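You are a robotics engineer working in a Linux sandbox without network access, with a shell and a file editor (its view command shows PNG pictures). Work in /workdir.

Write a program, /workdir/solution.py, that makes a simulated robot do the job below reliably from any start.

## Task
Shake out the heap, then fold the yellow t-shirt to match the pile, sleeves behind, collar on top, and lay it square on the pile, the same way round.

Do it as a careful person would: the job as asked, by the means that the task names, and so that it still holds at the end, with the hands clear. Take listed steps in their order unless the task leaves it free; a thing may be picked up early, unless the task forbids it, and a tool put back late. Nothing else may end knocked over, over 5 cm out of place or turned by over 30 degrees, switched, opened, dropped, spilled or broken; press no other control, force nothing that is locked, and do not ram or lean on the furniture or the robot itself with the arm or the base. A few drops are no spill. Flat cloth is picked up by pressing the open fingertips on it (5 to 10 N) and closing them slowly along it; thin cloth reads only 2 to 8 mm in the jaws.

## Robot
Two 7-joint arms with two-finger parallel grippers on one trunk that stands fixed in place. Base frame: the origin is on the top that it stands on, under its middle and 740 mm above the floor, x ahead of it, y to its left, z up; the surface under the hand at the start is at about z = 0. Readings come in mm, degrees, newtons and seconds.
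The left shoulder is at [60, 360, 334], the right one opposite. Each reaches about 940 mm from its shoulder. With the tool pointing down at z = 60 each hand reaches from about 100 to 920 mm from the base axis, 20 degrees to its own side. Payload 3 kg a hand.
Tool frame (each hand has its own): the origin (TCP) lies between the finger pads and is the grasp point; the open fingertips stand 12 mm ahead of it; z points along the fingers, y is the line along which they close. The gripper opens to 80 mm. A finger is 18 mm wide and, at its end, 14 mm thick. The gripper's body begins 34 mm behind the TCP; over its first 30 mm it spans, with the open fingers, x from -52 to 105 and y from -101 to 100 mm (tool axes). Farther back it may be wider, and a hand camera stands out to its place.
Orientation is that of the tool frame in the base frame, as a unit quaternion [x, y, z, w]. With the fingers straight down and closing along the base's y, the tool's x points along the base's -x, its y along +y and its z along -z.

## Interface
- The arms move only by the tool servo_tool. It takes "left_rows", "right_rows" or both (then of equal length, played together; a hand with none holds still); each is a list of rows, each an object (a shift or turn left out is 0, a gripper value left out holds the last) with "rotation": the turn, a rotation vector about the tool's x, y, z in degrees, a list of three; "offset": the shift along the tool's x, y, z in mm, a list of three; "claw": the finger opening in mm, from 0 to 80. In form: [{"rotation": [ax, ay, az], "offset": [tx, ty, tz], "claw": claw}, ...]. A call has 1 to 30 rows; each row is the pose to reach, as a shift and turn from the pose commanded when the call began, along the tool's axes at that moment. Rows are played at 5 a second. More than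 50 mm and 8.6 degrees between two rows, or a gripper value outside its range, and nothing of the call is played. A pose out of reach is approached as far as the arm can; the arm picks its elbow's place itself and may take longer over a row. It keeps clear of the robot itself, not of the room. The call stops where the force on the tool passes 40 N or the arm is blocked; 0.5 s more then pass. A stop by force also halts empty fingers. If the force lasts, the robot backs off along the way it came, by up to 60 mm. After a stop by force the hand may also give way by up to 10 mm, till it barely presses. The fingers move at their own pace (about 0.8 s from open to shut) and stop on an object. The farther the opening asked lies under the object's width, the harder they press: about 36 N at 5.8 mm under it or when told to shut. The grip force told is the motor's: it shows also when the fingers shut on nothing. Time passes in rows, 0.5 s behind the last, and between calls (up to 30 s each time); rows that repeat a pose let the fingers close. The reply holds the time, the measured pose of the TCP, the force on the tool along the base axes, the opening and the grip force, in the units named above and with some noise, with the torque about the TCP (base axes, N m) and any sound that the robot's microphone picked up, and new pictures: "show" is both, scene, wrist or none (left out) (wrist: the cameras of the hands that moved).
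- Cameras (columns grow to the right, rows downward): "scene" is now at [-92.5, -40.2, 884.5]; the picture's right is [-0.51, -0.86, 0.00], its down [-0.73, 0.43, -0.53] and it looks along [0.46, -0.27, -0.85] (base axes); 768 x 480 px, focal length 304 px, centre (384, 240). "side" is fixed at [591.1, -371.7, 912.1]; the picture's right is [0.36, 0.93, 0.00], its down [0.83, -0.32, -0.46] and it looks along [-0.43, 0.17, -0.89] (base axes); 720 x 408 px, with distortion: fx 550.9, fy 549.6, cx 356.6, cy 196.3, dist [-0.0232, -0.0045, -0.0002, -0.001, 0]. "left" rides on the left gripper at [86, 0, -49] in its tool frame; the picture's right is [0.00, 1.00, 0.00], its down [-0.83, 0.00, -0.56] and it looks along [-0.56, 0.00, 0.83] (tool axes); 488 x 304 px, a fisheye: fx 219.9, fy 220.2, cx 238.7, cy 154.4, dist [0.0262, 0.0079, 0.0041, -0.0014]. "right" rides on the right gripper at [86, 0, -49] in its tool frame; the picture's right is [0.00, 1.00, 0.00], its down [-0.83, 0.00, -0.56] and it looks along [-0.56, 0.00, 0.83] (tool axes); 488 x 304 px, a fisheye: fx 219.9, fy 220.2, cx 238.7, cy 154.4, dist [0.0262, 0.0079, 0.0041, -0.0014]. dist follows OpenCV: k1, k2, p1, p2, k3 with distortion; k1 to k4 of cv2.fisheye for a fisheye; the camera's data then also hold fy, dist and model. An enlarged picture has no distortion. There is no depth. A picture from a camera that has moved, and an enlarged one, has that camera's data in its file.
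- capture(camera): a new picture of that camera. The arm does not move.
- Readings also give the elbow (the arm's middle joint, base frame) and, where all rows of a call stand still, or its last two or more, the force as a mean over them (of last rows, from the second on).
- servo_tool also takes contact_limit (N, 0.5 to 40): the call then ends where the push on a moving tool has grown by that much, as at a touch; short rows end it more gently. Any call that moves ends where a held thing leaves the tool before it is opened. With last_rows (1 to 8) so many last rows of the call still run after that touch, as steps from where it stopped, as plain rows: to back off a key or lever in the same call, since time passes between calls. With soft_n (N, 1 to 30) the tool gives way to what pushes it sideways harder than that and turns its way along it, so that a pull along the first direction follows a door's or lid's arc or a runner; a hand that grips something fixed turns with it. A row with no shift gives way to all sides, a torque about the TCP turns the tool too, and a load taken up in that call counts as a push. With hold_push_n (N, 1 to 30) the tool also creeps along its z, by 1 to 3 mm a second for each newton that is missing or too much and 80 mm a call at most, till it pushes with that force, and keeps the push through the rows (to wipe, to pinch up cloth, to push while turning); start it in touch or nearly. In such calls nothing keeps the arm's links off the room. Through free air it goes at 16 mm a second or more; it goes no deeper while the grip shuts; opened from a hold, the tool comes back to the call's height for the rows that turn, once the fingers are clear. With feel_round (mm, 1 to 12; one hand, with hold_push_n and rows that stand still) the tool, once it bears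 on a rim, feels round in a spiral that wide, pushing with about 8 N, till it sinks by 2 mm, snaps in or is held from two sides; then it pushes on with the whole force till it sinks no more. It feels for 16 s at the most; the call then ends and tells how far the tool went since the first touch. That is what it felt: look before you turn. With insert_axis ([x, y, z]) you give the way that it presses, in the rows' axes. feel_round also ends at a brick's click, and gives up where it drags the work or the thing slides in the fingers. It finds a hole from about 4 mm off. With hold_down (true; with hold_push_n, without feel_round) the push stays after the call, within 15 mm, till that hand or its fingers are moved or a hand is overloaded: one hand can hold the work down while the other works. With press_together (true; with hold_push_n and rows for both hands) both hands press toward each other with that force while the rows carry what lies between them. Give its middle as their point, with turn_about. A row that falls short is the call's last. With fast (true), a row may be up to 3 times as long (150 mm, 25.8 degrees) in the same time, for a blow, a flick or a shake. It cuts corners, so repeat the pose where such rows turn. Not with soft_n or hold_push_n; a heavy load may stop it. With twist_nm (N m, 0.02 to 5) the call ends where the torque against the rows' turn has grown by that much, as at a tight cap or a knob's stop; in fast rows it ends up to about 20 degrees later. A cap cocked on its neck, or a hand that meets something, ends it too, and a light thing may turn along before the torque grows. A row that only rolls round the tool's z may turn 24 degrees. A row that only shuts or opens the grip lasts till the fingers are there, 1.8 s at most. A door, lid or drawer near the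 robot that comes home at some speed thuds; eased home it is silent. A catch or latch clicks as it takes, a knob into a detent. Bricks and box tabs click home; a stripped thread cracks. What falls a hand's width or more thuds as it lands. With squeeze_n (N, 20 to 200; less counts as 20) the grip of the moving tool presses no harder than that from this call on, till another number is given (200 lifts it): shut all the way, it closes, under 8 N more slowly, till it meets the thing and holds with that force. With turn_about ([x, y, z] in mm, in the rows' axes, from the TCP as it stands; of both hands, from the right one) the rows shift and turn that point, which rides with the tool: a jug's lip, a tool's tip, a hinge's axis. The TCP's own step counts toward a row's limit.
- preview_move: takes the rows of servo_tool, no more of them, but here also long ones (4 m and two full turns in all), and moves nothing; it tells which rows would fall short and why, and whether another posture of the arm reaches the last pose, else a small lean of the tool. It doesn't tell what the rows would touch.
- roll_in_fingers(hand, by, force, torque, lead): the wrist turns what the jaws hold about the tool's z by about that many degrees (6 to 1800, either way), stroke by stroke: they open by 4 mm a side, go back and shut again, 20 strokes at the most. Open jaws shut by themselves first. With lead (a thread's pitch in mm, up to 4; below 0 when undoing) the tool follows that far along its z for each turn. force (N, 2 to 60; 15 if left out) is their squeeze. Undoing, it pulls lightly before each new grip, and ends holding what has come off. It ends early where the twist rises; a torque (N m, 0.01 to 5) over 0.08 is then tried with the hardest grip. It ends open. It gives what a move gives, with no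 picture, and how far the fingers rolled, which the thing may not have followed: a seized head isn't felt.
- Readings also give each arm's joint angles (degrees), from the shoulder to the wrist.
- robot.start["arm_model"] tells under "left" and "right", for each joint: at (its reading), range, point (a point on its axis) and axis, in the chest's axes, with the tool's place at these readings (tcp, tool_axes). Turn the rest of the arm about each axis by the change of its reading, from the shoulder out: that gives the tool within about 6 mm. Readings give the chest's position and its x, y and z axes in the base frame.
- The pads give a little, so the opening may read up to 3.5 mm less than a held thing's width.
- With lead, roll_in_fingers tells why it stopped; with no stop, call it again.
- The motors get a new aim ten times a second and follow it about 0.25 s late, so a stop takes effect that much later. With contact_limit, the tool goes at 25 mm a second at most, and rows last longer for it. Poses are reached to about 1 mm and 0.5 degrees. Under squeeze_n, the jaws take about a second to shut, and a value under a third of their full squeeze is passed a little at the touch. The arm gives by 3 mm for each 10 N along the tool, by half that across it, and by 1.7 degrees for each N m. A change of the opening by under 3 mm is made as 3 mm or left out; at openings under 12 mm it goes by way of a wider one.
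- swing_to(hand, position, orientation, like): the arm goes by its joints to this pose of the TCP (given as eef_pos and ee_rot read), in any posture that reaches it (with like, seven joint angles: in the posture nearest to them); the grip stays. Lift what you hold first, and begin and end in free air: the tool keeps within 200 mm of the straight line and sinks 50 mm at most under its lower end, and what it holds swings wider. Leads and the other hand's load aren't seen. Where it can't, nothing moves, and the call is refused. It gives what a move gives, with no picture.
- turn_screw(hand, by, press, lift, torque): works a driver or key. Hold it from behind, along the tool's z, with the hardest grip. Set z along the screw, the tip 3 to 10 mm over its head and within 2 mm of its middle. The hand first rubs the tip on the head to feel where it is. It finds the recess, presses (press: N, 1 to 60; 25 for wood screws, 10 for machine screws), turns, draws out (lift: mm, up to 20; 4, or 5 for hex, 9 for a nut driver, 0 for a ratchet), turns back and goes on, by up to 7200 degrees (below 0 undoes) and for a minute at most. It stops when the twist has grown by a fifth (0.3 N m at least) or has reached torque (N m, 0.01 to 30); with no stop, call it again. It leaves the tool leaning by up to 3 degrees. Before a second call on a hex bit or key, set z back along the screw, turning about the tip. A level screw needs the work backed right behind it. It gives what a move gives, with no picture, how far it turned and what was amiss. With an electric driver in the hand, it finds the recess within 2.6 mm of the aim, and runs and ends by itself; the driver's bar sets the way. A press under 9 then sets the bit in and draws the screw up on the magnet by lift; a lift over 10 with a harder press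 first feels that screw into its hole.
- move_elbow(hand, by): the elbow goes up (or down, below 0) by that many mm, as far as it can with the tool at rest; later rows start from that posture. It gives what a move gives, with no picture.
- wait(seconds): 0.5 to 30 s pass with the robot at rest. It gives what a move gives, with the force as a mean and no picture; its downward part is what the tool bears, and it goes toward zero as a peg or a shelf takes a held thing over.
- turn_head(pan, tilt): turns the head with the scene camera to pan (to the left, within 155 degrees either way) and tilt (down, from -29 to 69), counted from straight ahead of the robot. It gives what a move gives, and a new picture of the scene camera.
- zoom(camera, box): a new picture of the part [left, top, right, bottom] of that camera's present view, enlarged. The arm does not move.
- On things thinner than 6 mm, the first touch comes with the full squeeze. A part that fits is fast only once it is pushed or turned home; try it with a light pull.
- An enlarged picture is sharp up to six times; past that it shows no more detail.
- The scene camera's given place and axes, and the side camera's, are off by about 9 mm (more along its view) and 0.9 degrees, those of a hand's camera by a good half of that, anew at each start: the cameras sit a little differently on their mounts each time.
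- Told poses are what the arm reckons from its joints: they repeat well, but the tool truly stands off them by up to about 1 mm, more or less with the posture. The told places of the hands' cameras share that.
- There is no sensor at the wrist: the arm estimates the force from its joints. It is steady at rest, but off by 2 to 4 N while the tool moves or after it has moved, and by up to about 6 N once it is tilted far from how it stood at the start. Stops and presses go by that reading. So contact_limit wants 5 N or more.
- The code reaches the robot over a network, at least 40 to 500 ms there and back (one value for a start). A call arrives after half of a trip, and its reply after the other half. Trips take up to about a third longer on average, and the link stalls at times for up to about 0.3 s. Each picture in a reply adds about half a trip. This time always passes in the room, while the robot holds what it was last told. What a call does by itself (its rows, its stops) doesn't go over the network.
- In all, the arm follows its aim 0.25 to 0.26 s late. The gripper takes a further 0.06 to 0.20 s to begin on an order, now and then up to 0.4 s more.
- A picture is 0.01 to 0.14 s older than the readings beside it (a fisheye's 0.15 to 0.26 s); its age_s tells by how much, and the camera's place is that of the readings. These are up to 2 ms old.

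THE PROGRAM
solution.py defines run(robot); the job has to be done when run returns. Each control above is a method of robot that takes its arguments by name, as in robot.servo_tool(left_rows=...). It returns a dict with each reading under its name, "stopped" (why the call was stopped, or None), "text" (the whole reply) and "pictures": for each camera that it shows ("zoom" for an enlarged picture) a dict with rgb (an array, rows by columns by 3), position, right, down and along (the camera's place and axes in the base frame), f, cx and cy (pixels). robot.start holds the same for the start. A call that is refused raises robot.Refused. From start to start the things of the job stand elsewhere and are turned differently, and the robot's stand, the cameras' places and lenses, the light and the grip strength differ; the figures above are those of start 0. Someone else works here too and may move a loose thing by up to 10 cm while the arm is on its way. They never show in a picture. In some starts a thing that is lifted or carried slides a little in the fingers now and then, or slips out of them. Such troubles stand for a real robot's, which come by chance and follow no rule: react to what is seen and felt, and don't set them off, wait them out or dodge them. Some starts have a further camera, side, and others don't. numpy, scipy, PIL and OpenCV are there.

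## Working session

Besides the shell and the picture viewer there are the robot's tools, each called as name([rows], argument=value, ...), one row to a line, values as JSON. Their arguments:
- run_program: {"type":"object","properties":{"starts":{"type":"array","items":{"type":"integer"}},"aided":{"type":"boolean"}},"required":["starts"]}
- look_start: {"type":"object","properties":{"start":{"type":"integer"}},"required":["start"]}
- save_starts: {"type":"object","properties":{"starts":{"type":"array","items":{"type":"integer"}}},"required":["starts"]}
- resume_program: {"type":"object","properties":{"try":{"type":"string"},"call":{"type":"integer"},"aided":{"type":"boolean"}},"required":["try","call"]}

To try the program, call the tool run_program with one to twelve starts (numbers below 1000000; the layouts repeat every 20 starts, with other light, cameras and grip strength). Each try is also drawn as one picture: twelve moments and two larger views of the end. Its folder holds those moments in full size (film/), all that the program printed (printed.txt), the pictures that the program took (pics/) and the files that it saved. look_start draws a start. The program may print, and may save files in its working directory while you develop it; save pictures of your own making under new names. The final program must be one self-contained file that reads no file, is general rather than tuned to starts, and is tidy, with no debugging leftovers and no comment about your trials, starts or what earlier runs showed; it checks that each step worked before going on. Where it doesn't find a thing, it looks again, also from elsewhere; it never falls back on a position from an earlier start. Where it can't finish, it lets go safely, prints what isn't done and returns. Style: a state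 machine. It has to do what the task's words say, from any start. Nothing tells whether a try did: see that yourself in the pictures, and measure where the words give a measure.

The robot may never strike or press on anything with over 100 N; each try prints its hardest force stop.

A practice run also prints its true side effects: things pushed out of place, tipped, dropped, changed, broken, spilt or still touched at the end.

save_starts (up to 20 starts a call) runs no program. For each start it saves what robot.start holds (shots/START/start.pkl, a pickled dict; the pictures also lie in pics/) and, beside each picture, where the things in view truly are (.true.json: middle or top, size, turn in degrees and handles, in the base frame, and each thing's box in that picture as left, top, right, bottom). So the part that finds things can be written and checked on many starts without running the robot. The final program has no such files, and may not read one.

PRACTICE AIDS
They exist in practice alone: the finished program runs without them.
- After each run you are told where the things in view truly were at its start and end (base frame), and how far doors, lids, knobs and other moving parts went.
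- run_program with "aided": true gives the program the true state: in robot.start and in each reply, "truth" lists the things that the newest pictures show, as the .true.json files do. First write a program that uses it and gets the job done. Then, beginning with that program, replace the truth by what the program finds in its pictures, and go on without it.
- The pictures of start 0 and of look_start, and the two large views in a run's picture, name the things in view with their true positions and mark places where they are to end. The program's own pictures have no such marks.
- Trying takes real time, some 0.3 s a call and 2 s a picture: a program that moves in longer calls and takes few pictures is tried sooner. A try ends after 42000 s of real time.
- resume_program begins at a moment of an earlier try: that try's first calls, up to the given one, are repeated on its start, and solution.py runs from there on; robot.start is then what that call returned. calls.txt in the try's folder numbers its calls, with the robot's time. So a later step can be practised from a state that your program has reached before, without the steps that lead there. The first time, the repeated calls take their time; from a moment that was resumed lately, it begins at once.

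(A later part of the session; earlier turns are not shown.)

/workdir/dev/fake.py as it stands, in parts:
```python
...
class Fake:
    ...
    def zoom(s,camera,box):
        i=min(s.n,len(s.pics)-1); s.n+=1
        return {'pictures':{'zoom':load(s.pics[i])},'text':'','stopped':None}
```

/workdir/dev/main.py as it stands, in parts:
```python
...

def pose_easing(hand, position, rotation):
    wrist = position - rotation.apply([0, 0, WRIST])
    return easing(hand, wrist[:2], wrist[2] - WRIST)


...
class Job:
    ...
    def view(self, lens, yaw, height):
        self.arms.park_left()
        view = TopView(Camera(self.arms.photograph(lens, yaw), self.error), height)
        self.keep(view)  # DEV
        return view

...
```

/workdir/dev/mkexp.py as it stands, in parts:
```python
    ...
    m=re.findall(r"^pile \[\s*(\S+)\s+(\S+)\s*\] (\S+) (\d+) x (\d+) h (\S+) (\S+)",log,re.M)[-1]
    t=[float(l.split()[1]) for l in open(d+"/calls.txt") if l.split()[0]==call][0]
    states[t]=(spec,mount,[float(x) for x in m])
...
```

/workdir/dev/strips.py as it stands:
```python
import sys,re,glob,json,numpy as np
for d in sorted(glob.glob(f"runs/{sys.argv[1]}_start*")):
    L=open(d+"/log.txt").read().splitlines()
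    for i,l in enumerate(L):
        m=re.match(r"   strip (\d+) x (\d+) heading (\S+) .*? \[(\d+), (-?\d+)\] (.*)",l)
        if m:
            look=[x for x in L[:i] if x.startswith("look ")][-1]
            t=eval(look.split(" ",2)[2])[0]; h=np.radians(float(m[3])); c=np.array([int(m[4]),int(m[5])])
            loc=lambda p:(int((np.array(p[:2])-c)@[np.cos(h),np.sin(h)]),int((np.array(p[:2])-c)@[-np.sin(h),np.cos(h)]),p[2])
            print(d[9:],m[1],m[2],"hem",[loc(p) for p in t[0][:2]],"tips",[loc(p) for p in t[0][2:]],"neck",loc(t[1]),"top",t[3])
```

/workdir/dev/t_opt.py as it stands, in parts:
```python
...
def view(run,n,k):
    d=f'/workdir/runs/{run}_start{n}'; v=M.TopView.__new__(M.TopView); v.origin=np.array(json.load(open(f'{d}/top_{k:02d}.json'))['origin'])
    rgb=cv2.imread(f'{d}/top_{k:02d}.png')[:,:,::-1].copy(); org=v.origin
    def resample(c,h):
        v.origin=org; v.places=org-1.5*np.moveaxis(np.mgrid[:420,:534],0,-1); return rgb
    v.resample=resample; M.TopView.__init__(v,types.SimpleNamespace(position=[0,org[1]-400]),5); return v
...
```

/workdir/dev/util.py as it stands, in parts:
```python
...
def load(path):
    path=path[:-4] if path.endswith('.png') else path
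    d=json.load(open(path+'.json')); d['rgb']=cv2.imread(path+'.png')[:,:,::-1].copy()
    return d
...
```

```bash
cd /workdir; for s in 40 41 42 43 44 45 46 47 48 49 50 51; do echo "== $s $(grep variant runs/020_start$s/log.txt)"; grep -E "^   ->|TROUBLE|^final|^flaw|   strip" runs/020_start$s/log.txt | cut -c1-230 | awk '/->/{printf "%s%s,", $2, ($2=="fold"?"":""); next}{print "\n   " $0}' ; echo; done; cat dev/ends.py
```

```text
== 40 variant 0 0
point,ends,side,diagonal,sleeves,
   TROUBLE the cloth is not in the fingers
point,ends,
== 41 variant 0 1
point,
   TROUBLE stopped in row 15 (right hand): the held thing left the tool; the commanded pose is now the measured one
point,point,ends,side,point,ends,side,
== 42 variant 0 1
point,ends,sleeves,point,ends,point,ends,
== 43 variant 1 0
point,ends,side,fold,
      strip 441 x 173 heading -63 fill 0.90 collar -13.759768168261628 [442, -282] [[-78.0, 77.0], [-77.0, 79.0], [-82.0, 79.0], [-84.0, 80.0], [-86.0, 81.0], [-85.0, 83.0], [-83.0, 85.0]]
middle,
   final outermost [10, -12, -19, -7] usual [1, -15, -21, -12] fill 0.93 collar [-122, -6]

   flaw is not square on the pile
point,ends,
== 44 variant 0 0
point,ends,side,fold,
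      strip 444 x 161 heading -61 fill 0.91 collar -11.043382471424588 [444, -283] [[-70.0, 71.0], [-74.0, 76.0], [-79.0, 74.0], [-80.0, 75.0], [-79.0, 78.0], [-79.0, 79.0], [-77.0, 79.0]]
middle,
   final outermost [1, -5, -17, -6] usual [-8, -5, -20, -14] fill 0.91 collar [-113, -15]

   flaw is not of the pile's size
point,ends,
== 45 variant 0 0
point,ends,diagonal,side,fold,
      strip 434 x 162 heading -62 fill 0.93 collar -10.795846533707856 [438, -274] [[-74.0, 73.0], [-77.0, 76.0], [-79.0, 77.0], [-79.0, 79.0], [-80.0, 80.0], [-80.0, 80.0], [-78.0, 79.0]]
middle,
   final outermost [15, -10, 5, -4] usual [4, -12, -8, -12] fill 0.85 collar [-128, -4]

   flaw None

== 46 variant 0 0
point,point,ends,point,ends,diagonal,side,
== 47 variant 0 1
point,ends,
   TROUBLE the cloth is not in the fingers
ends,point,ends,point,ends,
== 48 variant 1 1
point,ends,side,fold,
      strip 443 x 168 heading -61 fill 0.91 collar 2.068257611265639 [437, -279] [[-76.0, 73.0], [-77.0, 77.0], [-80.0, 76.0], [-83.0, 75.0], [-83.0, 77.0], [-82.0, 80.0], [-81.0, 82.0]]
middle,
   final outermost [0, -11, -10, 8] usual [-9, -12, -17, 1] fill 0.89 collar [-112, 22]

   flaw does not show its collar in the middle on top
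point,ends,
== 49 variant 0 1
point,ends,side,fold,
      strip 440 x 163 heading -62 fill 0.92 collar -6.231567793523765 [438, -284] [[-72.0, 75.0], [-74.0, 77.0], [-79.0, 76.0], [-80.0, 76.0], [-80.0, 78.0], [-79.0, 80.0], [-78.0, 80.0]]
middle,
   final outermost [4, -10, -2, -4] usual [-4, -11, -14, -12] fill 0.88 collar [-117, 2]

   flaw None

== 50 variant 1 0
point,ends,side,fold,
      strip 443 x 173 heading -62 fill 0.86 collar -16.072955953259772 [444, -275] [[-78.0, 71.0], [-79.0, 86.0], [-83.0, 72.0], [-86.0, 73.0], [-85.0, 73.0], [-81.0, 74.0], [-79.0, 73.0]]
middle,
   final outermost [0, -9, -20, -1] usual [-11, -10, -21, -6] fill 0.91 collar [-113, 6]

   flaw is not square on the pile
point,ends,
== 51 variant 0 1
point,ends,side,fold,
      strip 444 x 172 heading -63 fill 0.88 collar -8.09199858953373 [444, -287] [[-77.0, 72.0], [-78.0, 80.0], [-81.0, 74.0], [-82.0, 76.0], [-84.0, 77.0], [-85.0, 78.0], [-82.0, 79.0]]
middle,
   final outermost [5, -9, 1, 0] usual [-7, -10, -10, -6] fill 0.87 collar [-115, -14]

   flaw None

"""python3 dev/ends.py out.png RUN start... : strip, snaps and last pictures of each start."""
import sys,glob,cv2,numpy as np,re,json
rows=[]
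H=300
def fit(im): 
    im=np.clip(im*(235/np.percentile(im,99)),0,255).astype(np.uint8)
    return cv2.resize(im,(int(im.shape[1]*H/im.shape[0]),H),interpolation=cv2.INTER_AREA)
for n in sys.argv[3:]:
    d=f'/workdir/runs/{sys.argv[2]}_start{n}'
    tops=sorted(glob.glob(d+'/top_*.png')); z=sorted(glob.glob(d+'/pics/*zoom.png'))
    ims=[cv2.imread(tops[-2])[40:330,60:380]] if len(tops)>1 else []
    ims+=[cv2.imread(p) for p in sorted(glob.glob(d+'/snap_*.jpg'))[-2:]]+[cv2.imread(p) for p in z[-2:]]
    r=np.hstack([fit(i) for i in ims]); cv2.putText(r,n,(5,25),0,0.9,(255,255,255),2); rows.append(r)
w=max(r.shape[1] for r in rows)
cv2.imwrite(sys.argv[1],np.vstack([np.pad(r,((0,0),(0,w-r.shape[1]),(0,0))) for r in rows]))
```

```bash
cd /workdir; ls runs/020_start43 runs/020_start43/pics | tr '\n' ' '; ls -la --time-style=full-iso runs/020_start4[35]/log.txt runs/020_start50/log.txt runs/020_start50/film.png; grep -n "CHECK_PILE" -A6 runs/020_start43/log.txt | cut -c1-200; tail -3 runs/020_start50/log.txt | cut -c1-200
```

```text
runs/020_start43: calls.txt film film.png fit_01.json fit_02.json fit_03.json fit_09.json log.txt pics printed.txt snap_216.6_hang.jpg snap_224.2_over.jpg snap_231.4_down.jpg solution.py top_01.json top_01.png top_02.json top_02.png top_03.json top_03.png top_04.json top_04.png top_05.json top_05.png top_06.json top_06.png top_07.json top_07.png top_08.json top_08.png top_09.json top_09.png  runs/020_start43/pics: 000_left.json 000_left.png 000_right.json 000_right.png 000_scene.json 000_scene.png 000_side.json 000_side.png 005_zoom.json 005_zoom.png 008_zoom.json 008_zoom.png 012_zoom.json 012_zoom.png 016_zoom.json 016_zoom.png 019_zoom.json 019_zoom.png 023_zoom.json 023_zoom.png 026_zoom.json 026_zoom.png 030_zoom.json 030_zoom.png 034_zoom.json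 034_zoom.png 049_zoom.json 049_zoom.png 068_zoom.json 068_zoom.png 088_zoom.json 088_zoom.png 108_zoom.json 108_zoom.png 111_zoom.json 111_zoom.png 114_zoom.json 114_zoom.png 118_zoom.json 118_zoom.png 125_right.json 125_right.png 132_right.json 132_right.png 140_right.json 140_right.png 146_zoom.json 146_zoom.png 149_zoom.json 149_zoom.png 153_zoom.json 153_zoom.png 156_zoom.json 156_zoom.png 168_zoom.json 168_zoom.png -rw-r--r-- 1 agent agent   18956 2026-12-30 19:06:57.689416377 +0000 runs/020_start43/log.txt
-rw-r--r-- 1 agent agent   18419 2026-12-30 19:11:33.564392577 +0000 runs/020_start45/log.txt
-rw-r--r-- 1 agent agent 1691263 1970-01-01 00:00:00.000000000 +0000 runs/020_start50/film.png
-rw-r--r-- 1 agent agent   18573 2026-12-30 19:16:46.872821899 +0000 runs/020_start50/log.txt
128:CHECK_PILE
129-  swing_to  r4226 s235 l[590,300,300] w29.8 f[-3,1,1] q[9,0,-3] el[140,351,651] r[492,-14,187] w29.8 f[1,-1,0] q[-1,22,34] el[241,-317,603] 
130-  swing_to  r4237 s240 l[590,300,300] w29.8 f[-3,1,1] q[9,0,-3] el[140,351,651] r[423,-9,391] w29.8 f[1,0,0] q[55,-20,-16] el[59,-400,658] 
131-  wait      r4239 s241 l[590,300,300] w29.8 f[-3,1,1] q[9,0,-3] el[140,351,651] r[423,-9,391] w29.8 f[1,-1,0] q[55,-20,-16] el[59,-400,658] 
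132-look 6 [([[326, 91, 65], [341, 132, 60], [374, 42, 67], [427, 141, 68]], [312, 107, 61], 0.25, 87.0)]
133-final outermost [10, -12, -19, -7] usual [1, -15, -21, -12] fill 0.93 collar [-122, -6]
134-  swing_to  r4246 s243 l[590,300,300] w29.8 f[-3,1,1] q[9,0,-3] el[140,351,651] r[443,-213,205] w29.8 f[0,1,-1] q[55,-14,-47] el[97,-412,654] 
look 9 [([[418, -535, 2], [562, -558, 3], [384, -345, 8], [345, -332, 1]], [407, -209, 4], 0.41, 53.0)]
   match 630 angle 98 [770, -330] [[0.0, 0.0, 0.0, 0.5, 0.9, 0.9, 0.5], [0.0, 0.0, 0.4, 0.6, 0.8, 0.5, 0.0]] print 33.75 area 54564.75
   -> ends [[433, -169], [537, -544]]
```

View /workdir/runs/020_start45/film.png

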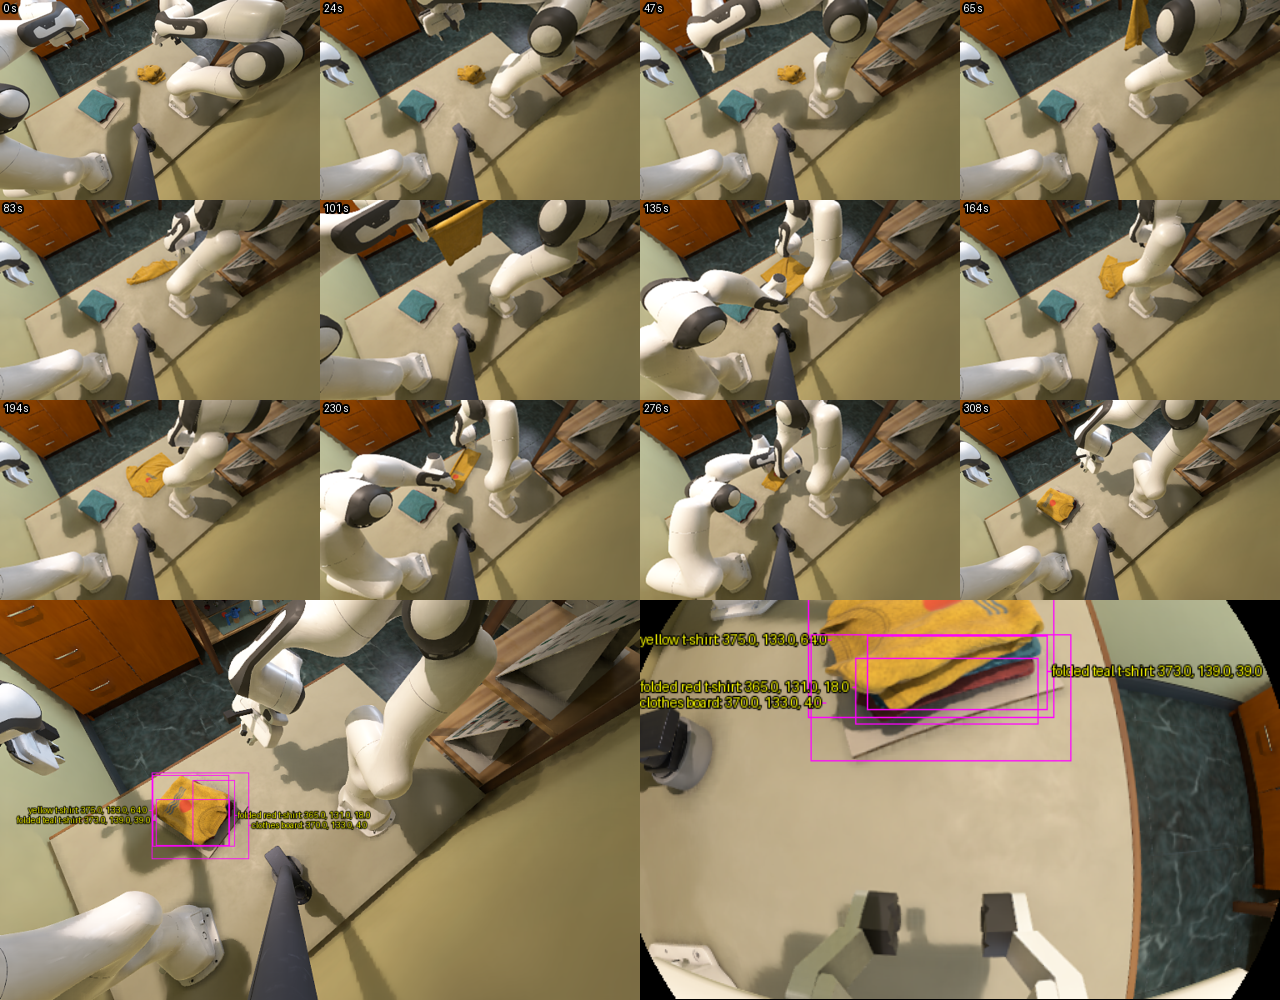

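```bash
cd /workdir; cat > dev/packets.py <<'E'
"""python3 dev/packets.py out.png RUN start... : strip, hang, top view of the packet (true pile drawn), side view."""
import sys,glob,cv2,numpy as np,re,json
rows=[]; H=330
def gain(im): return np.clip(im*(235/np.percentile(im,99)),0,255).astype(np.uint8)
def fit(im): return cv2.resize(im,(int(im.shape[1]*H/im.shape[0]),H),interpolation=cv2.INTER_AREA if im.shape[0]>H else cv2.INTER_CUBIC)
for n in sys.argv[3:]:
    d=f'/workdir/runs/{sys.argv[2]}_start{n}'; L=open(d+'/log.txt').read()
    calls=open(d+'/calls.txt').read().splitlines()
    for m in re.finditer(r'look (\d+) .*\nfinal',L):
        k=int(m.group(1)); J=json.load(open(f'{d}/top_{k:02d}.json')); org=np.array(J['origin'])
        teal=[t for j in range(k,0,-1) for t in json.load(open(f'{d}/top_{j:02d}.json'))['truth'] if 'teal' in t['name']]
        teal=teal[0] if teal else eval(re.findall(r"\[(\{'name': 'folded teal.*\})\]",L)[-1])
        c=np.array(teal['middle'][:2]); a=teal['turn_deg'] if 'turn_deg' in teal else teal['turn']
        top=gain(cv2.imread(f'{d}/top_{k:02d}.png')); S=2.0
        px=((org-c)/1.5)[::-1]; M=cv2.getRotationMatrix2D(tuple(px),-(a-90),1.5*S); M[:,2]+=np.array([140*S,165*S])-px
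        im=cv2.warpAffine(top,M,(int(280*S),int(330*S)),flags=cv2.INTER_CUBIC)
        for g,col in((0,(0,0,255)),(25,(255,0,0)),(-25,(255,0,0))):
            cv2.rectangle(im,(int((140-94.5-g)*S),int((165-114.5-g)*S)),(int((140+94.5+g)*S),int((165+114.5+g)*S)),col,1)
        strip=gain(cv2.imread(f'{d}/top_{k-1:02d}.png'))[40:330,60:380]
        sn=[p for p in sorted(glob.glob(d+'/snap_*.jpg')) if 0<J['time']-float(p.split('snap_')[1].split('_')[0])<60]
        z=[p for p in sorted(glob.glob(d+'/pics/*zoom.json'))]
        side=[p for p in z if abs(json.load(open(p))['position'][2]-300)<12]
        side=side[min(len(side)-1,len([1 for q in re.finditer(r'look (\d+) .*\nfinal',L) if int(q.group(1))<k]))].replace('.json','.png')
        ims=[strip]+[gain(cv2.imread(p)) for p in sn[1:2]]+[im,gain(cv2.imread(side))]
        r=np.hstack([fit(i) for i in ims]); cv2.putText(r,n,(5,25),0,0.9,(255,255,255),2); rows.append(r)
w=max(r.shape[1] for r in rows)
cv2.imwrite(sys.argv[1],np.vstack([np.pad(r,((0,0),(0,w-r.shape[1]),(0,0))) for r in rows]))
E
python3 -c "
import json;print(json.load(open('runs/020_start43/top_06.json')))"; python3 dev/packets.py /tmp/a.png 020 43 44 45 48;  python3 dev/packets.py /tmp/b.png 020 49 50 51
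```

```text
{'origin': [700.0, 432.92288844221986], 'truth': [{'name': 'yellow t-shirt', 'centre': [427.0, 76.0, 64.0], 'corners': [[539.0, 121.0, 53.0], [368.0, 190.0, 62.0], [290.0, 60.0, 78.0], [490.0, -29.0, 67.0]], 'top_z': 87.0, 'own_corners': [[326.0, 91.0, 65.0], [341.0, 132.0, 60.0], [374.0, 42.0, 67.0], [427.0, 141.0, 68.0]], 'lies_open': 0.25, 'neck': [312.0, 107.0, 61.0]}, {'name': 'folded teal t-shirt', 'centre': [422.0, 75.0, 39.0], 'size': [189.0, 229.0, 21.0], 'yaw': 68.0, 'tilt': 0, 'foot_top_z': [29.0, 50.0]}, {'name': 'folded red t-shirt', 'centre': [413.0, 71.0, 18.0], 'size': [189.0, 229.0, 21.0], 'yaw': 65.0, 'tilt': 0, 'foot_top_z': [6.0, 30.0]}, {'name': 'clothes board', 'centre': [415.0, 73.0, 4.0], 'size': [220.0, 270.0, 8.0], 'yaw': 66.0, 'tilt': 0, 'foot_top_z': [0.0, 8.0]}], 'time': 240.7}Traceback (most recent call last):
  File "/workdir/dev/packets.py", line 13, in <module>
    c=np.array(teal['middle'][:2]); a=teal['turn_deg'] if 'turn_deg' in teal else teal['turn']
               ~~~~^^^^^^^^^^
KeyError: 'middle'
Traceback (most recent call last):
  File "/workdir/dev/packets.py", line 13, in <module>
    c=np.array(teal['middle'][:2]); a=teal['turn_deg'] if 'turn_deg' in teal else teal['turn']
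               ~~~~^^^^^^^^^^
KeyError: 'middle'
```

```bash
cd /workdir; sed -i "s/c=np.array(teal\['middle'\]\[:2\]); a=.*/c=np.array(teal['centre'][:2]); a=teal['yaw']/" dev/packets.py; python3 dev/packets.py /tmp/a.png 020 43 44 45 48;  python3 dev/packets.py /tmp/b.png 020 49 50 51
python3 - <<'E'
import json,re,numpy as np
for n in (43,44,45,48,49,50,51):
    d=f'/workdir/runs/020_start{n}'; L=open(d+'/log.txt').read()
    k=int(re.search(r'look (\d+) .*\nfinal',L).group(1)); T=json.load(open(f'{d}/top_{k:02d}.json'))['truth']
    y=T[0]; t=[q for q in T if 'teal' in q['name']]
    if not t: t=[eval(re.findall(r"\[(\{'name': 'folded teal.*\})\]",L)[-1])]
    t=t[0]; a=np.radians(t['yaw']-90); R=np.array([[np.cos(a),-np.sin(a)],[np.sin(a),np.cos(a)]]); loc=lambda p:((np.array(p)[...,:2]-t['centre'][:2])@R).round().astype(int).tolist()
    print(n,'corners',loc(y['corners']),'own',loc(y['own_corners']),[c[2] for c in y['own_corners']],'neck',loc(y['neck']),'top',y['top_z'],y['lies_open'])
E
```

```text
43 corners [[91, 86], [-93, 86], [-117, -63], [102, -71]] own [[-95, -21], [-96, 23], [-32, -49], [-20, 63]] [65.0, 60.0, 67.0, 68.0] neck [-114, -12] top 87.0 0.25
44 corners [[100, -76], [95, 76], [-106, 64], [-107, -68]] own [[-95, -21], [-88, 37], [-10, -50], [8, 69]] [66.0, 54.0, 62.0, 60.0] neck [-104, -14] top 89.0 0.24
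45 corners [[97, -75], [91, 81], [-109, 85], [-109, -78]] own [[-89, -70], [-78, 18], [-64, -58], [-54, 23]] [56.0, 57.0, 76.0, 57.0] neck [-120, -12] top 95.0 0.27
48 corners [[97, 84], [-97, 104], [-97, -90], [96, -75]] own [[-107, -41], [-106, 48], [-35, -49], [-34, 40]] [60.0, 63.0, 67.0, 58.0] neck [-106, 14] top 88.0 0.26
49 corners [[91, 85], [-106, 79], [-86, -88], [98, -78]] own [[-95, -33], [-92, 23], [-34, -63], [-45, 33]] [65.0, 59.0, 71.0, 59.0] neck [-110, -9] top 98.0 0.26
50 corners [[93, 84], [-91, 91], [-99, -73], [98, -74]] own [[-107, -18], [-94, 40], [-9, -52], [0, 90]] [62.0, 63.0, 75.0, 61.0] neck [-100, 3] top 86.0 0.24
51 corners [[103, -74], [102, 75], [-103, 80], [-86, -97]] own [[-93, -35], [-94, 41], [-50, -53], [-35, 53]] [67.0, 59.0, 64.0, 59.0] neck [-107, -15] top 87.0 0.26
```

View /tmp/a.png

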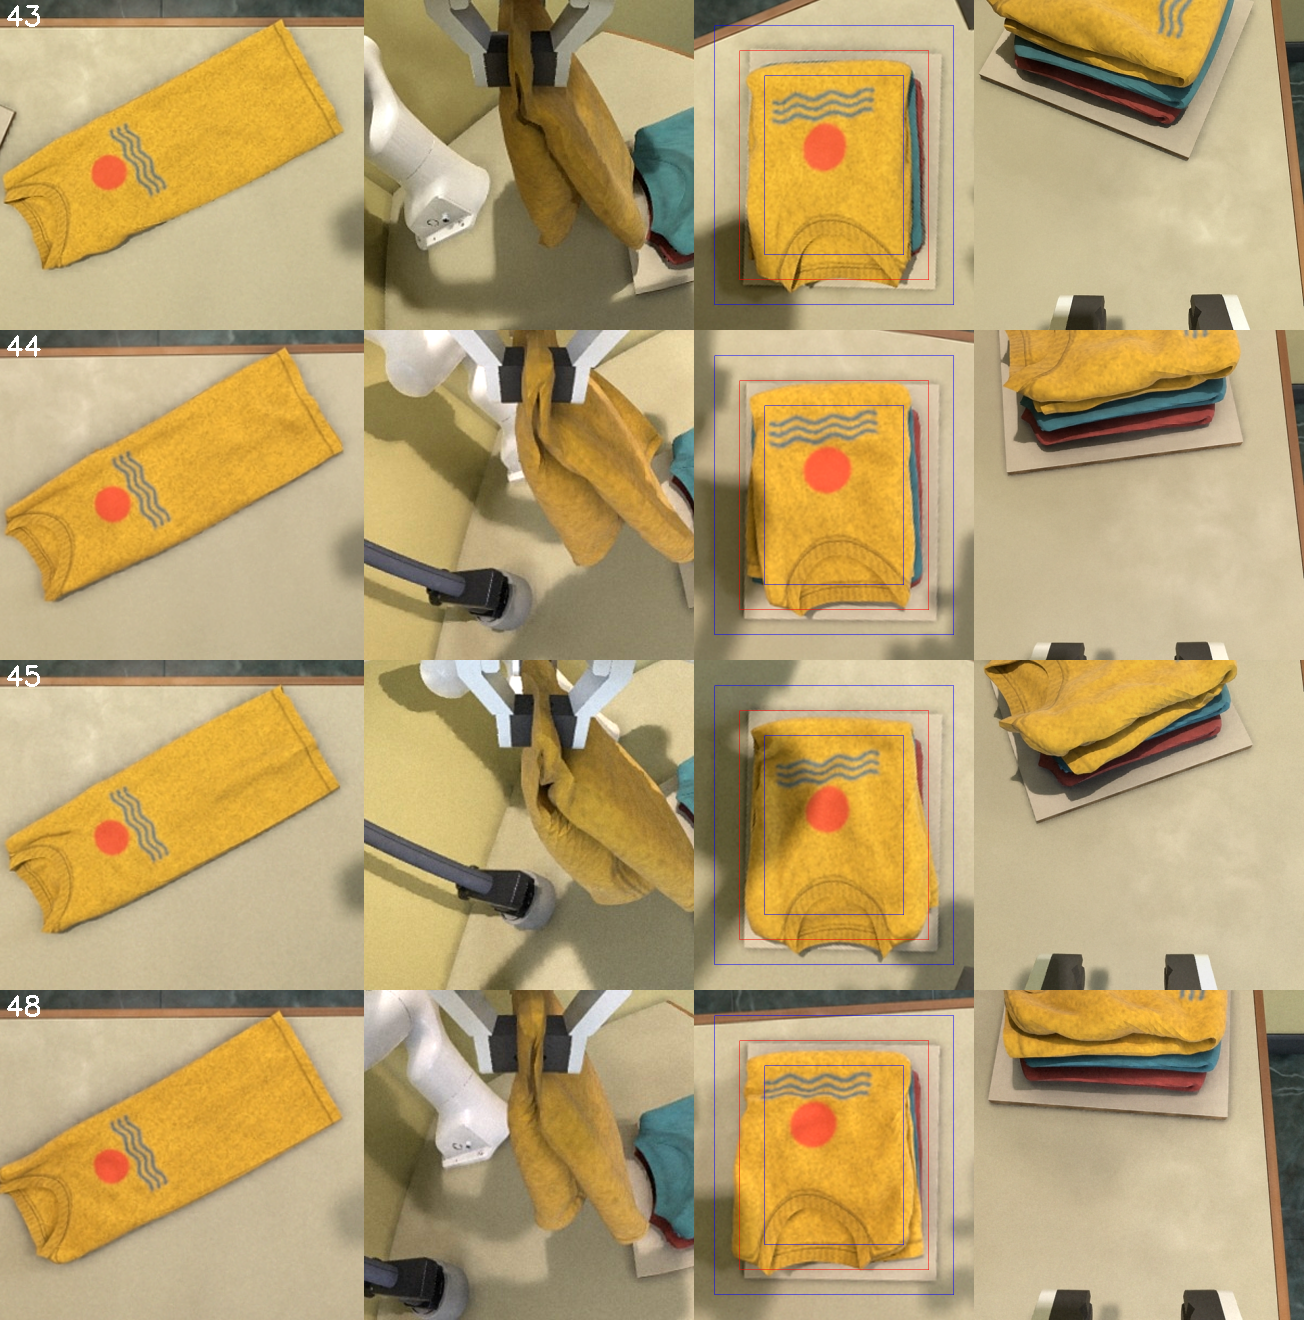

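View /tmp/b.png

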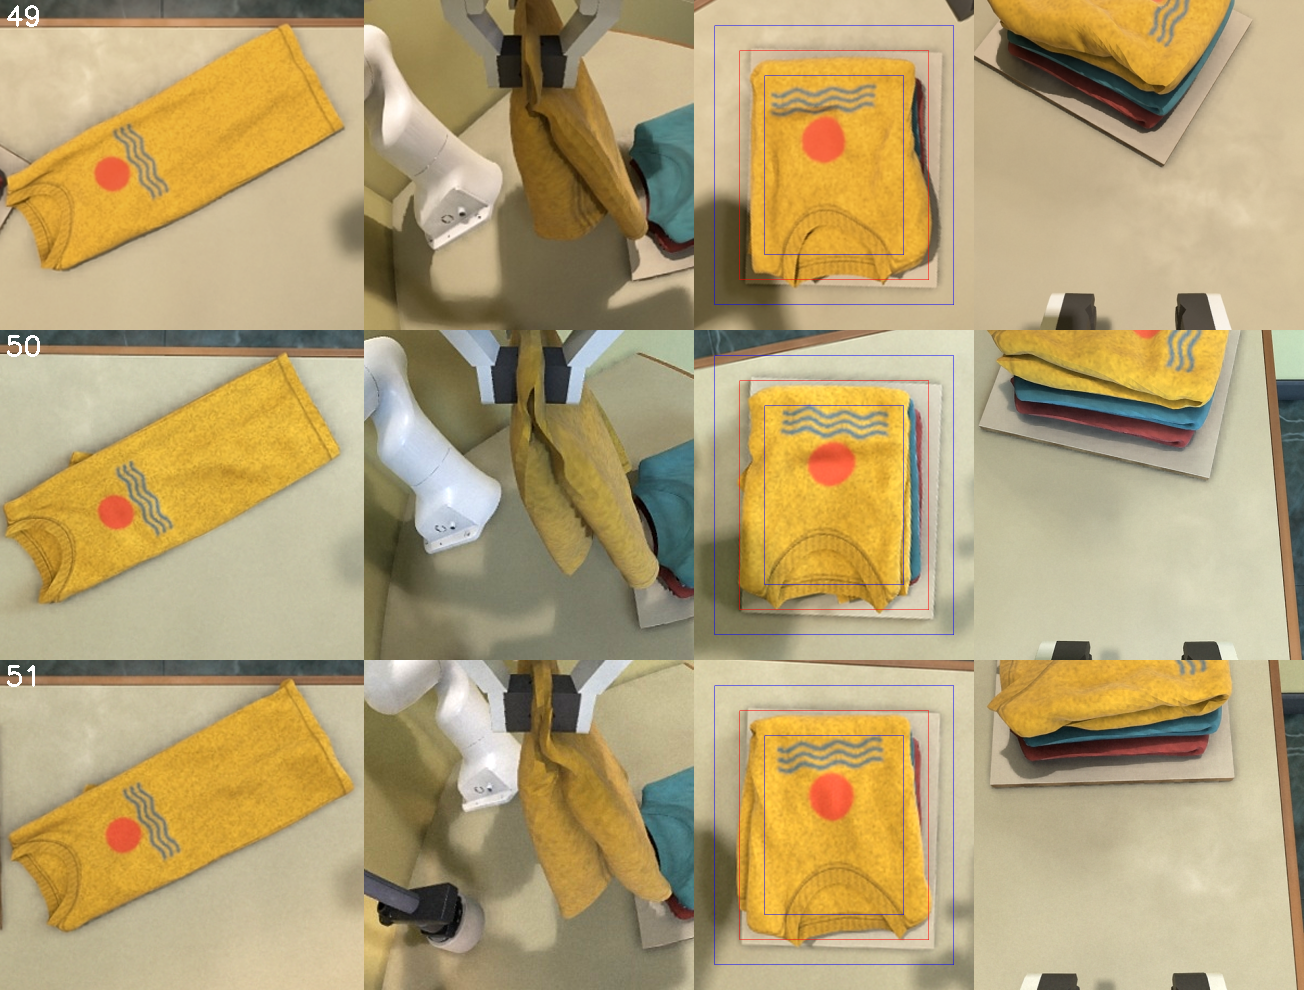

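```bash
cd /workdir; python3 dev/strips.py 020 2>&1 | tail -12; for s in 43 44 45 48 49 50 51; do echo "== $s"; grep -A24 "^LAY_ON_PILE" runs/020_start$s/log.txt | grep servo | head -4 | sed -E 's/ q\[[^]]*\] el\[[^]]*\]//g' | cut -c1-200; done; grep -h "stopped in" runs/020_start*/log.txt | grep -v "grown" | sed -E 's/ q\[[^]]*\] el\[[^]]*\]//g' | cut -c1-220 | head -20; SC=0.41 N=8 FIRST=1 python3 dev/sheet.py /tmp/a.png 020 40 41 42 46 47
```

```text
start43 441 173 hem [(209, -15, 2), (209, 26, 1)] tips [(-124, -52, 6), (-68, 50, 1)] neck (-207, -15, 2) top 27.0
start44 444 161 hem [(213, -12, 2), (208, 17, 3)] tips [(-112, -42, 5), (-66, 63, 1)] neck (-205, -6, 3) top 27.0
start45 434 162 hem [(208, -6, 6), (205, 6, 2)] tips [(-120, -49, 5), (-74, 56, 1)] neck (-207, -8, 2) top 27.0
start48 443 168 hem [(213, -10, 2), (210, 10, 4)] tips [(-120, -52, 5), (-80, 59, 1)] neck (-206, 9, 12) top 36.0
start49 440 163 hem [(211, -2, 2), (202, 30, 2)] tips [(-118, -46, 4), (-76, 53, 1)] neck (-208, -1, 3) top 32.0
start50 443 173 hem [(214, -38, 2), (212, 10, 2)] tips [(-101, -70, 15), (-99, 78, 1)] neck (-204, -22, 2) top 24.0
start51 444 172 hem [(210, -17, 2), (204, 27, 2)] tips [(-123, -55, 5), (-99, 75, 1)] neck (-207, -10, 2) top 27.0
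== 43
  servo_tool r3158 s210 l[494,-261,21] w73.8 f[-1,1,0] r[389,-314,20] w73.8 f[-1,0,0] 
  servo_tool r3294 s213 l[493,-264,17] w7.0 f[-2,0,10] r[390,-315,17] w7.1 f[1,0,7] 
  servo_tool r3417 s217 l[515,-240,204] w7.0 f[-3,-1,0] r[413,-293,208] w7.0 f[1,-1,-1] 
  servo_tool r3520 s219 l[437,-67,250] w7.0 f[-3,-1,1] r[359,-155,251] w7.0 f[1,-1,-1] 
== 44
  servo_tool r3009 s206 l[496,-260,22] w63.9 f[0,-1,0] r[392,-314,22] w64.2 f[0,0,2] 
  servo_tool r3147 s209 l[494,-262,17] w6.8 f[0,2,9] r[393,-314,18] w7.8 f[1,-1,8] 
  servo_tool r3246 s212 l[516,-238,209] w6.8 f[1,-1,-1] r[415,-294,213] w7.8 f[0,0,0] 
  servo_tool r3362 s215 l[412,-72,254] w6.8 f[-1,-2,0] r[366,-178,256] w7.4 f[1,-2,-1] 
== 45
  servo_tool r4212 s273 l[494,-256,21] w63.9 f[0,0,0] r[389,-309,22] w63.9 f[-1,0,1] 
  servo_tool r4337 s276 l[493,-258,18] w6.5 f[-1,2,10] r[390,-310,17] w6.5 f[0,1,8] 
  servo_tool r4450 s278 l[514,-234,210] w6.5 f[0,1,-2] r[412,-290,214] w6.2 f[0,1,-2] 
  servo_tool r4540 s281 l[396,-67,253] w6.5 f[0,-1,0] r[360,-178,254] w6.2 f[-2,-1,-1] 
== 48
  servo_tool r3259 s222 l[494,-253,22] w74.0 f[1,0,1] r[378,-315,21] w74.5 f[0,-1,1] 
  servo_tool r3528 s229 l[494,-255,18] w7.0 f[-1,1,10] r[379,-315,16] w8.9 f[1,-1,8] 
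  servo_tool r3639 s231 l[514,-230,204] w6.8 f[-1,0,0] r[398,-296,207] w8.6 f[2,0,-1] 
  servo_tool r3783 s235 l[432,-62,249] w6.8 f[-1,0,2] r[364,-176,249] w8.4 f[2,0,0] 
== 49
  servo_tool r3392 s225 l[496,-258,21] w63.6 f[-1,2,2] r[380,-320,21] w63.6 f[-2,-1,1] 
  servo_tool r3522 s228 l[496,-261,18] w7.8 f[-2,3,9] r[381,-320,17] w7.4 f[0,-2,8] 
  servo_tool r3642 s231 l[517,-237,209] w7.4 f[-1,1,0] r[402,-300,212] w7.0 f[1,-1,0] 
  servo_tool r3798 s234 l[424,-67,255] w7.4 f[0,1,-1] r[331,-159,254] w7.0 f[1,0,0] 
== 50
  servo_tool r3433 s232 l[491,-255,20] w73.6 f[0,0,3] r[388,-309,21] w73.9 f[-1,1,0] 
  servo_tool r3609 s236 l[490,-256,19] w8.6 f[-1,2,9] r[389,-309,17] w8.0 f[-2,2,10] 
  servo_tool r3747 s239 l[512,-234,205] w8.6 f[0,0,1] r[410,-288,208] w7.7 f[-1,-1,0] 
  servo_tool r3888 s242 l[431,-58,249] w8.3 f[-1,0,0] r[364,-152,250] w7.7 f[-1,-2,0] 
== 51
  servo_tool r3238 s205 l[501,-261,22] w64.0 f[-3,0,0] r[384,-321,20] w63.7 f[3,1,2] 
  servo_tool r3351 s208 l[500,-263,18] w7.0 f[0,2,10] r[386,-320,18] w6.5 f[2,3,10] 
  servo_tool r3467 s211 l[522,-240,209] w6.8 f[0,0,-1] r[404,-301,212] w6.4 f[2,1,-2] 
  servo_tool r3554 s213 l[427,-83,256] w6.7 f[4,-1,-2] r[364,-199,256] w6.2 f[2,0,-1] 
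  servo_tool r1155 s98 l[451,-111,439] w3.8 f[0,-3,-1] r[451,-580,438] w3.8 f[0,1,-1] stopped in row 8 (right hand): the force on the tool changed by as much as was a
  servo_tool r1946 s139 l[419,-192,432] w3.5 f[0,-5,-1] r[421,-557,432] w3.5 f[-1,3,1] stopped in row 4 (right hand): the force on the tool changed by as much as was a
  servo_tool r3035 s186 l[450,-125,438] w4.1 f[-1,-3,-1] r[450,-566,438] w4.6 f[0,3,0] stopped in row 5 (right hand): the force on the tool changed by as much as was a
  servo_tool r3985 s234 l[449,-99,439] w2.6 f[-1,0,0] r[450,-591,440] w0.0 f[-1,-1,0] stopped in row 7 (left hand): the force on the tool changed by as much as was as
  servo_tool r566 s74 l[590,300,300] w79.9 f[-1,0,-1] r[419,-561,558] w0.0 f[2,0,-1] stopped in row 15 (right hand): the held thing left the tool; the commanded pose
TROUBLE stopped in row 15 (right hand): the held thing left the tool; the commanded pose is now the measured one
  servo_tool r2611 s155 l[450,-117,438] w3.1 f[1,-3,-1] r[451,-573,439] w6.8 f[1,2,0] stopped in row 6 (right hand): the force on the tool changed by as much as was a
  servo_tool r3260 s193 l[419,-196,433] w3.7 f[1,-5,0] r[421,-555,434] w4.8 f[1,2,1] stopped in row 5 (left hand): the force on the tool changed by as much as was as
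  servo_tool r4674 s265 l[450,-130,438] w2.7 f[0,-3,-1] r[449,-560,439] w2.0 f[2,3,0] stopped in row 7 (right hand): the force on the tool changed by as much as was a
  servo_tool r1129 s94 l[449,-125,438] w6.0 f[0,-2,-3] r[450,-566,438] w3.0 f[0,1,0] stopped in row 6 (left hand): the force on the tool changed by as much as was as
  servo_tool r1986 s133 l[450,-110,438] w3.6 f[-1,-4,0] r[451,-579,438] w3.0 f[-2,3,2] stopped in row 5 (right hand): the force on the tool changed by as much as was a
  servo_tool r3472 s204 l[450,-100,438] w3.3 f[-2,-5,1] r[449,-591,438] w3.0 f[0,1,2] stopped in row 6 (right hand): the force on the tool changed by as much as was a
  servo_tool r1180 s90 l[449,-98,440] w4.1 f[-1,-5,0] r[450,-593,439] w3.9 f[0,3,0] stopped in row 6 (left hand): the force on the tool changed by as much as was as
  servo_tool r1720 s122 l[452,-312,15] w2.7 f[-1,-1,1] r[293,-576,15] w3.6 f[2,0,4] stopped in row 5 (right hand): the force on the tool passed its limit at 48 N (t
  servo_tool r2026 s129 l[419,-186,435] w2.6 f[-2,-4,2] r[421,-563,435] w3.2 f[1,4,0] stopped in row 5 (left hand): the force on the tool changed by as much as was as
  servo_tool r2599 s162 l[418,-173,16] w3.7 f[-2,2,1] r[392,-517,15] w4.1 f[1,2,7] stopped in row 5 (right hand): the force on the tool passed its limit at 54 N (t
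  servo_tool r1032 s85 l[450,-106,439] w5.0 f[0,-4,1] r[450,-585,439] w3.7 f[-1,4,0] stopped in row 5 (right hand): the force on the tool changed by as much as was a
  servo_tool r1693 s122 l[419,-209,429] w2.5 f[-1,-6,-2] r[420,-541,432] w3.1 f[-1,3,-1] stopped in row 3 (right hand): the force on the tool changed by as much as was a
  servo_tool r1204 s101 l[448,-120,437] w2.8 f[0,-3,-1] r[451,-570,438] w3.4 f[-1,2,0] stopped in row 5 (right hand): the force on the tool changed by as much as was a
  servo_tool r2294 s141 l[450,-91,439] w4.7 f[0,-4,1] r[451,-599,440] w3.1 f[-2,5,-2] stopped in row 5 (right hand): the force on the tool changed by as much as was a
```

View /tmp/a.png

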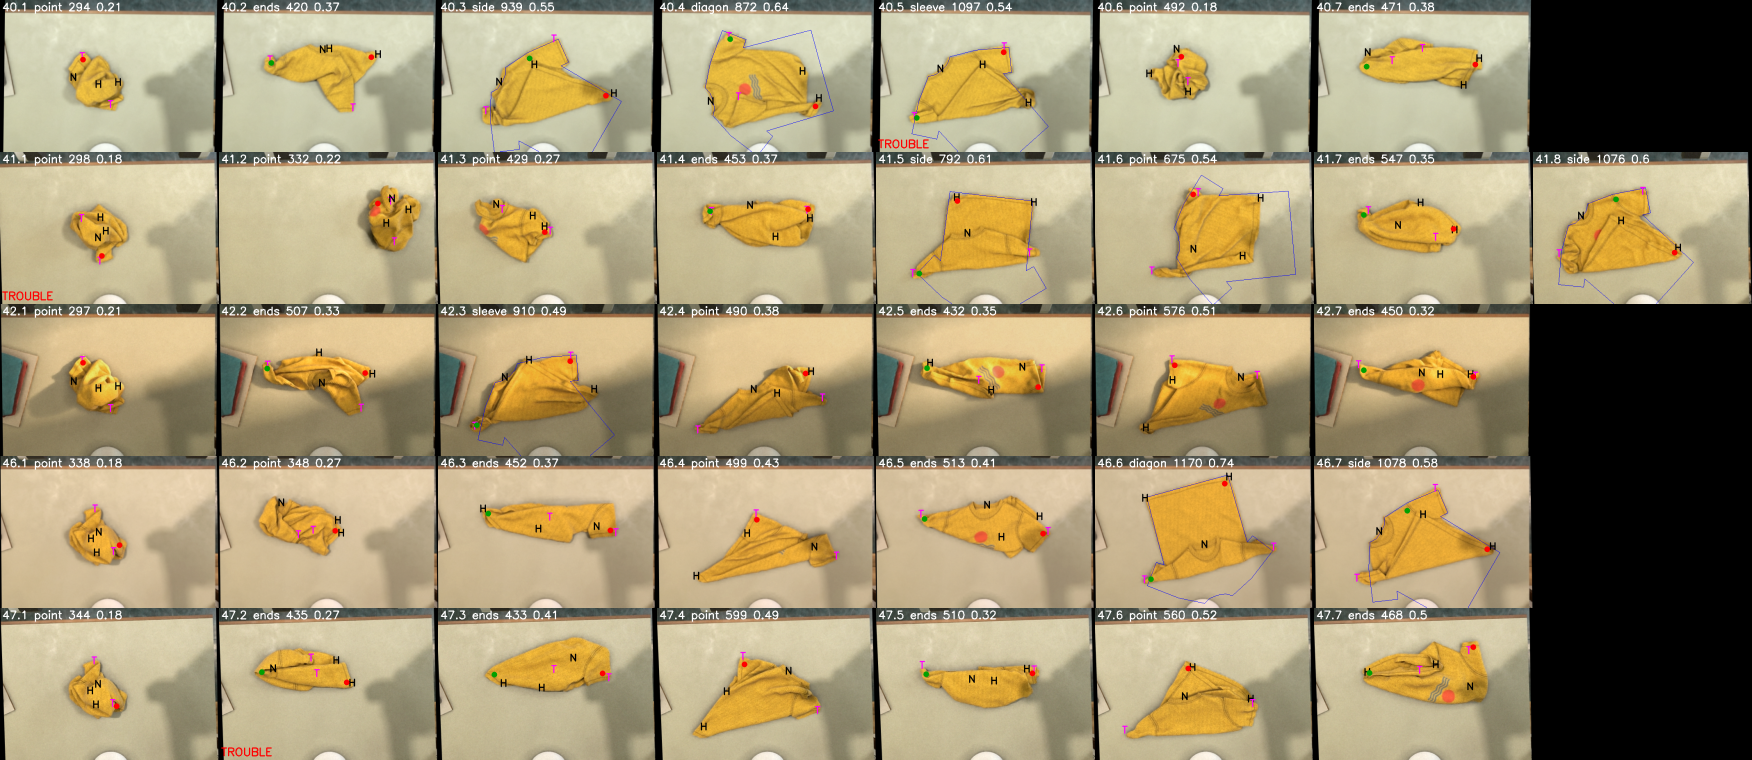

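```bash
cd /workdir; cat dev/tiles.py; python3 dev/tiles.py /tmp/a.png 020 40.3 40.4 40.5 41.5 41.6 41.8 42.3 42.4 42.6 46.4 47.4 47.6
```

```text
"""python3 dev/tiles.py out.png RUN start.look ... : these looks, larger."""
import sys,os,cv2,numpy as np
os.environ.setdefault('SC','0.9')
sys.path.insert(0,'/workdir/dev')
from sheet import tiles
ims=[]
for a in sys.argv[3:]:
    n,k=a.split('.'); ims.append(tiles(f'/workdir/runs/{sys.argv[2]}_start{n}')[int(k)-1])
C=int(os.environ.get('C',4)); ims+=[np.zeros_like(ims[0])]*(-len(ims)%C)
cv2.imwrite(sys.argv[1],np.vstack([np.hstack(ims[i:i+C]) for i in range(0,len(ims),C)]))
```

View /tmp/a.png

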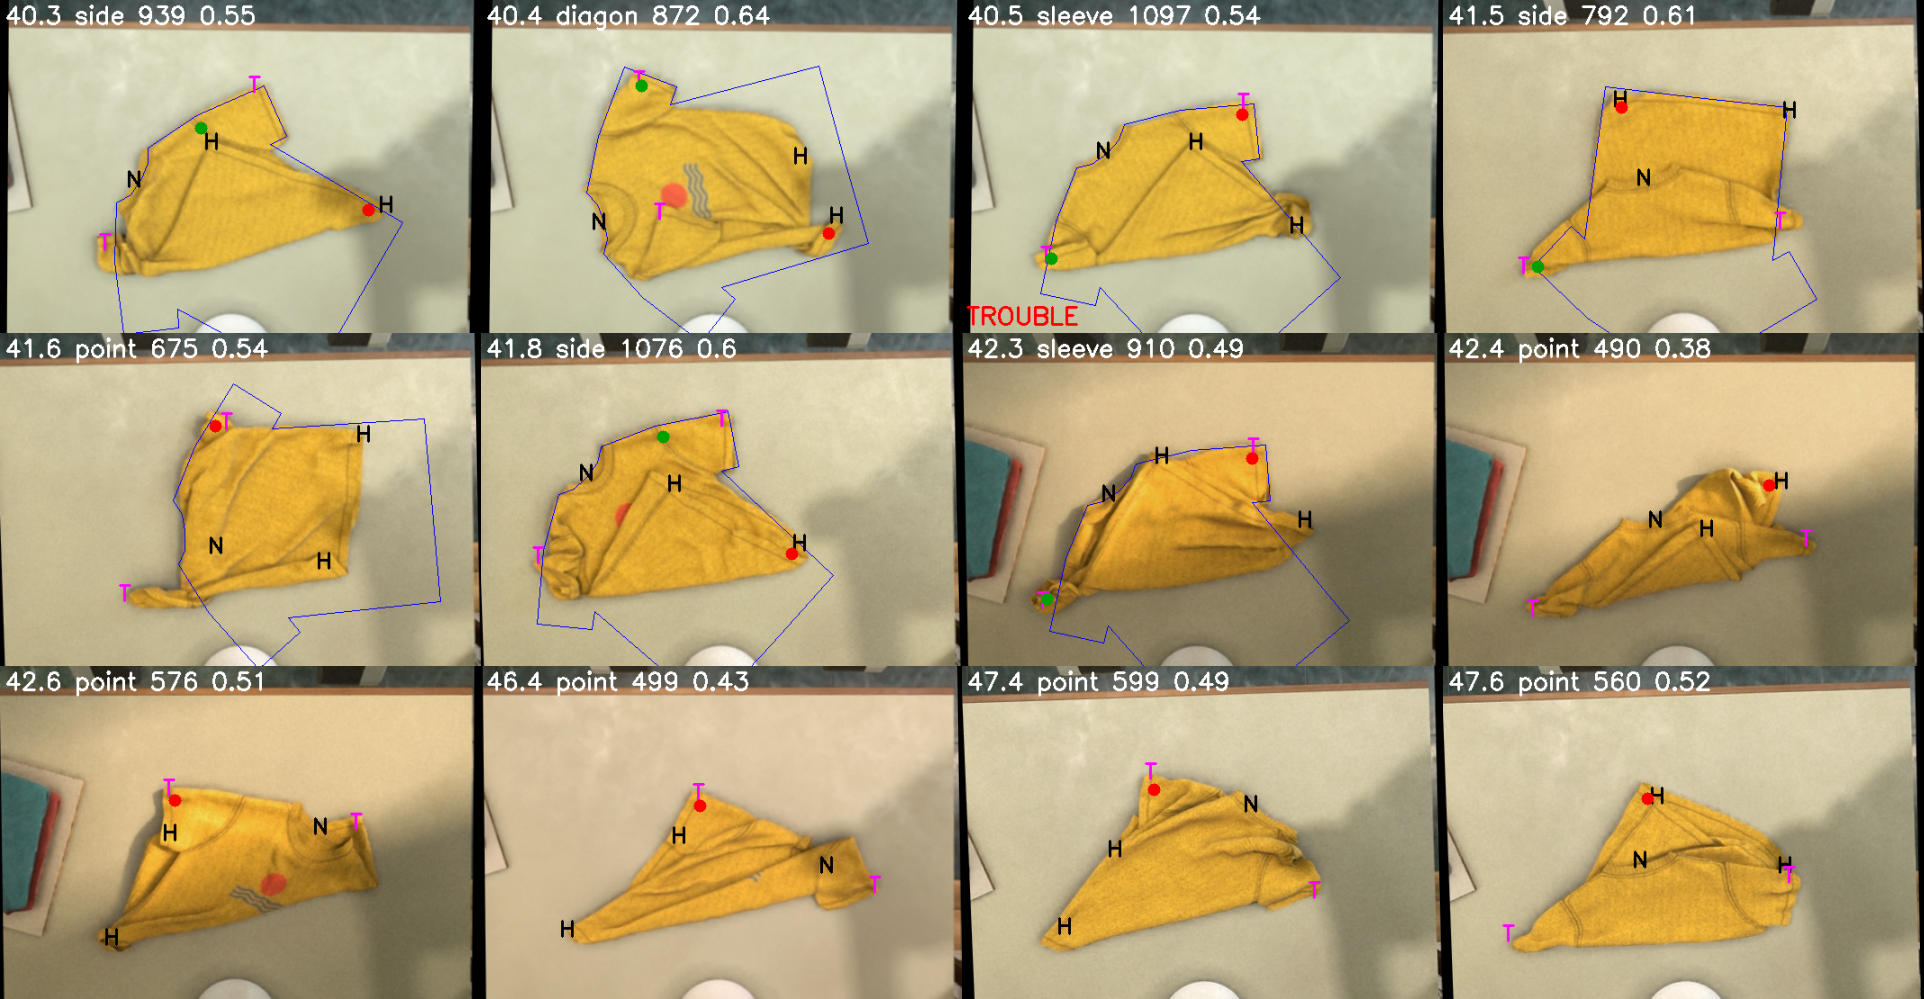

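```bash
cd /workdir; SC=0.72 C=6 python3 dev/tiles.py /tmp/a.png 020 43.3 43.4 44.3 44.4 45.3 45.4 45.5 46.7 48.3 48.4 49.3 49.4 50.3 50.4 51.3 51.4 46.5 47.5; python3 -c "
import cv2; a=cv2.imread('/tmp/a.png'); print(a.shape); cv2.imwrite('/tmp/a.png',cv2.resize(a,None,fx=.85,fy=.85,interpolation=cv2.INTER_AREA))"
```

```text
(798, 2304, 3)
```

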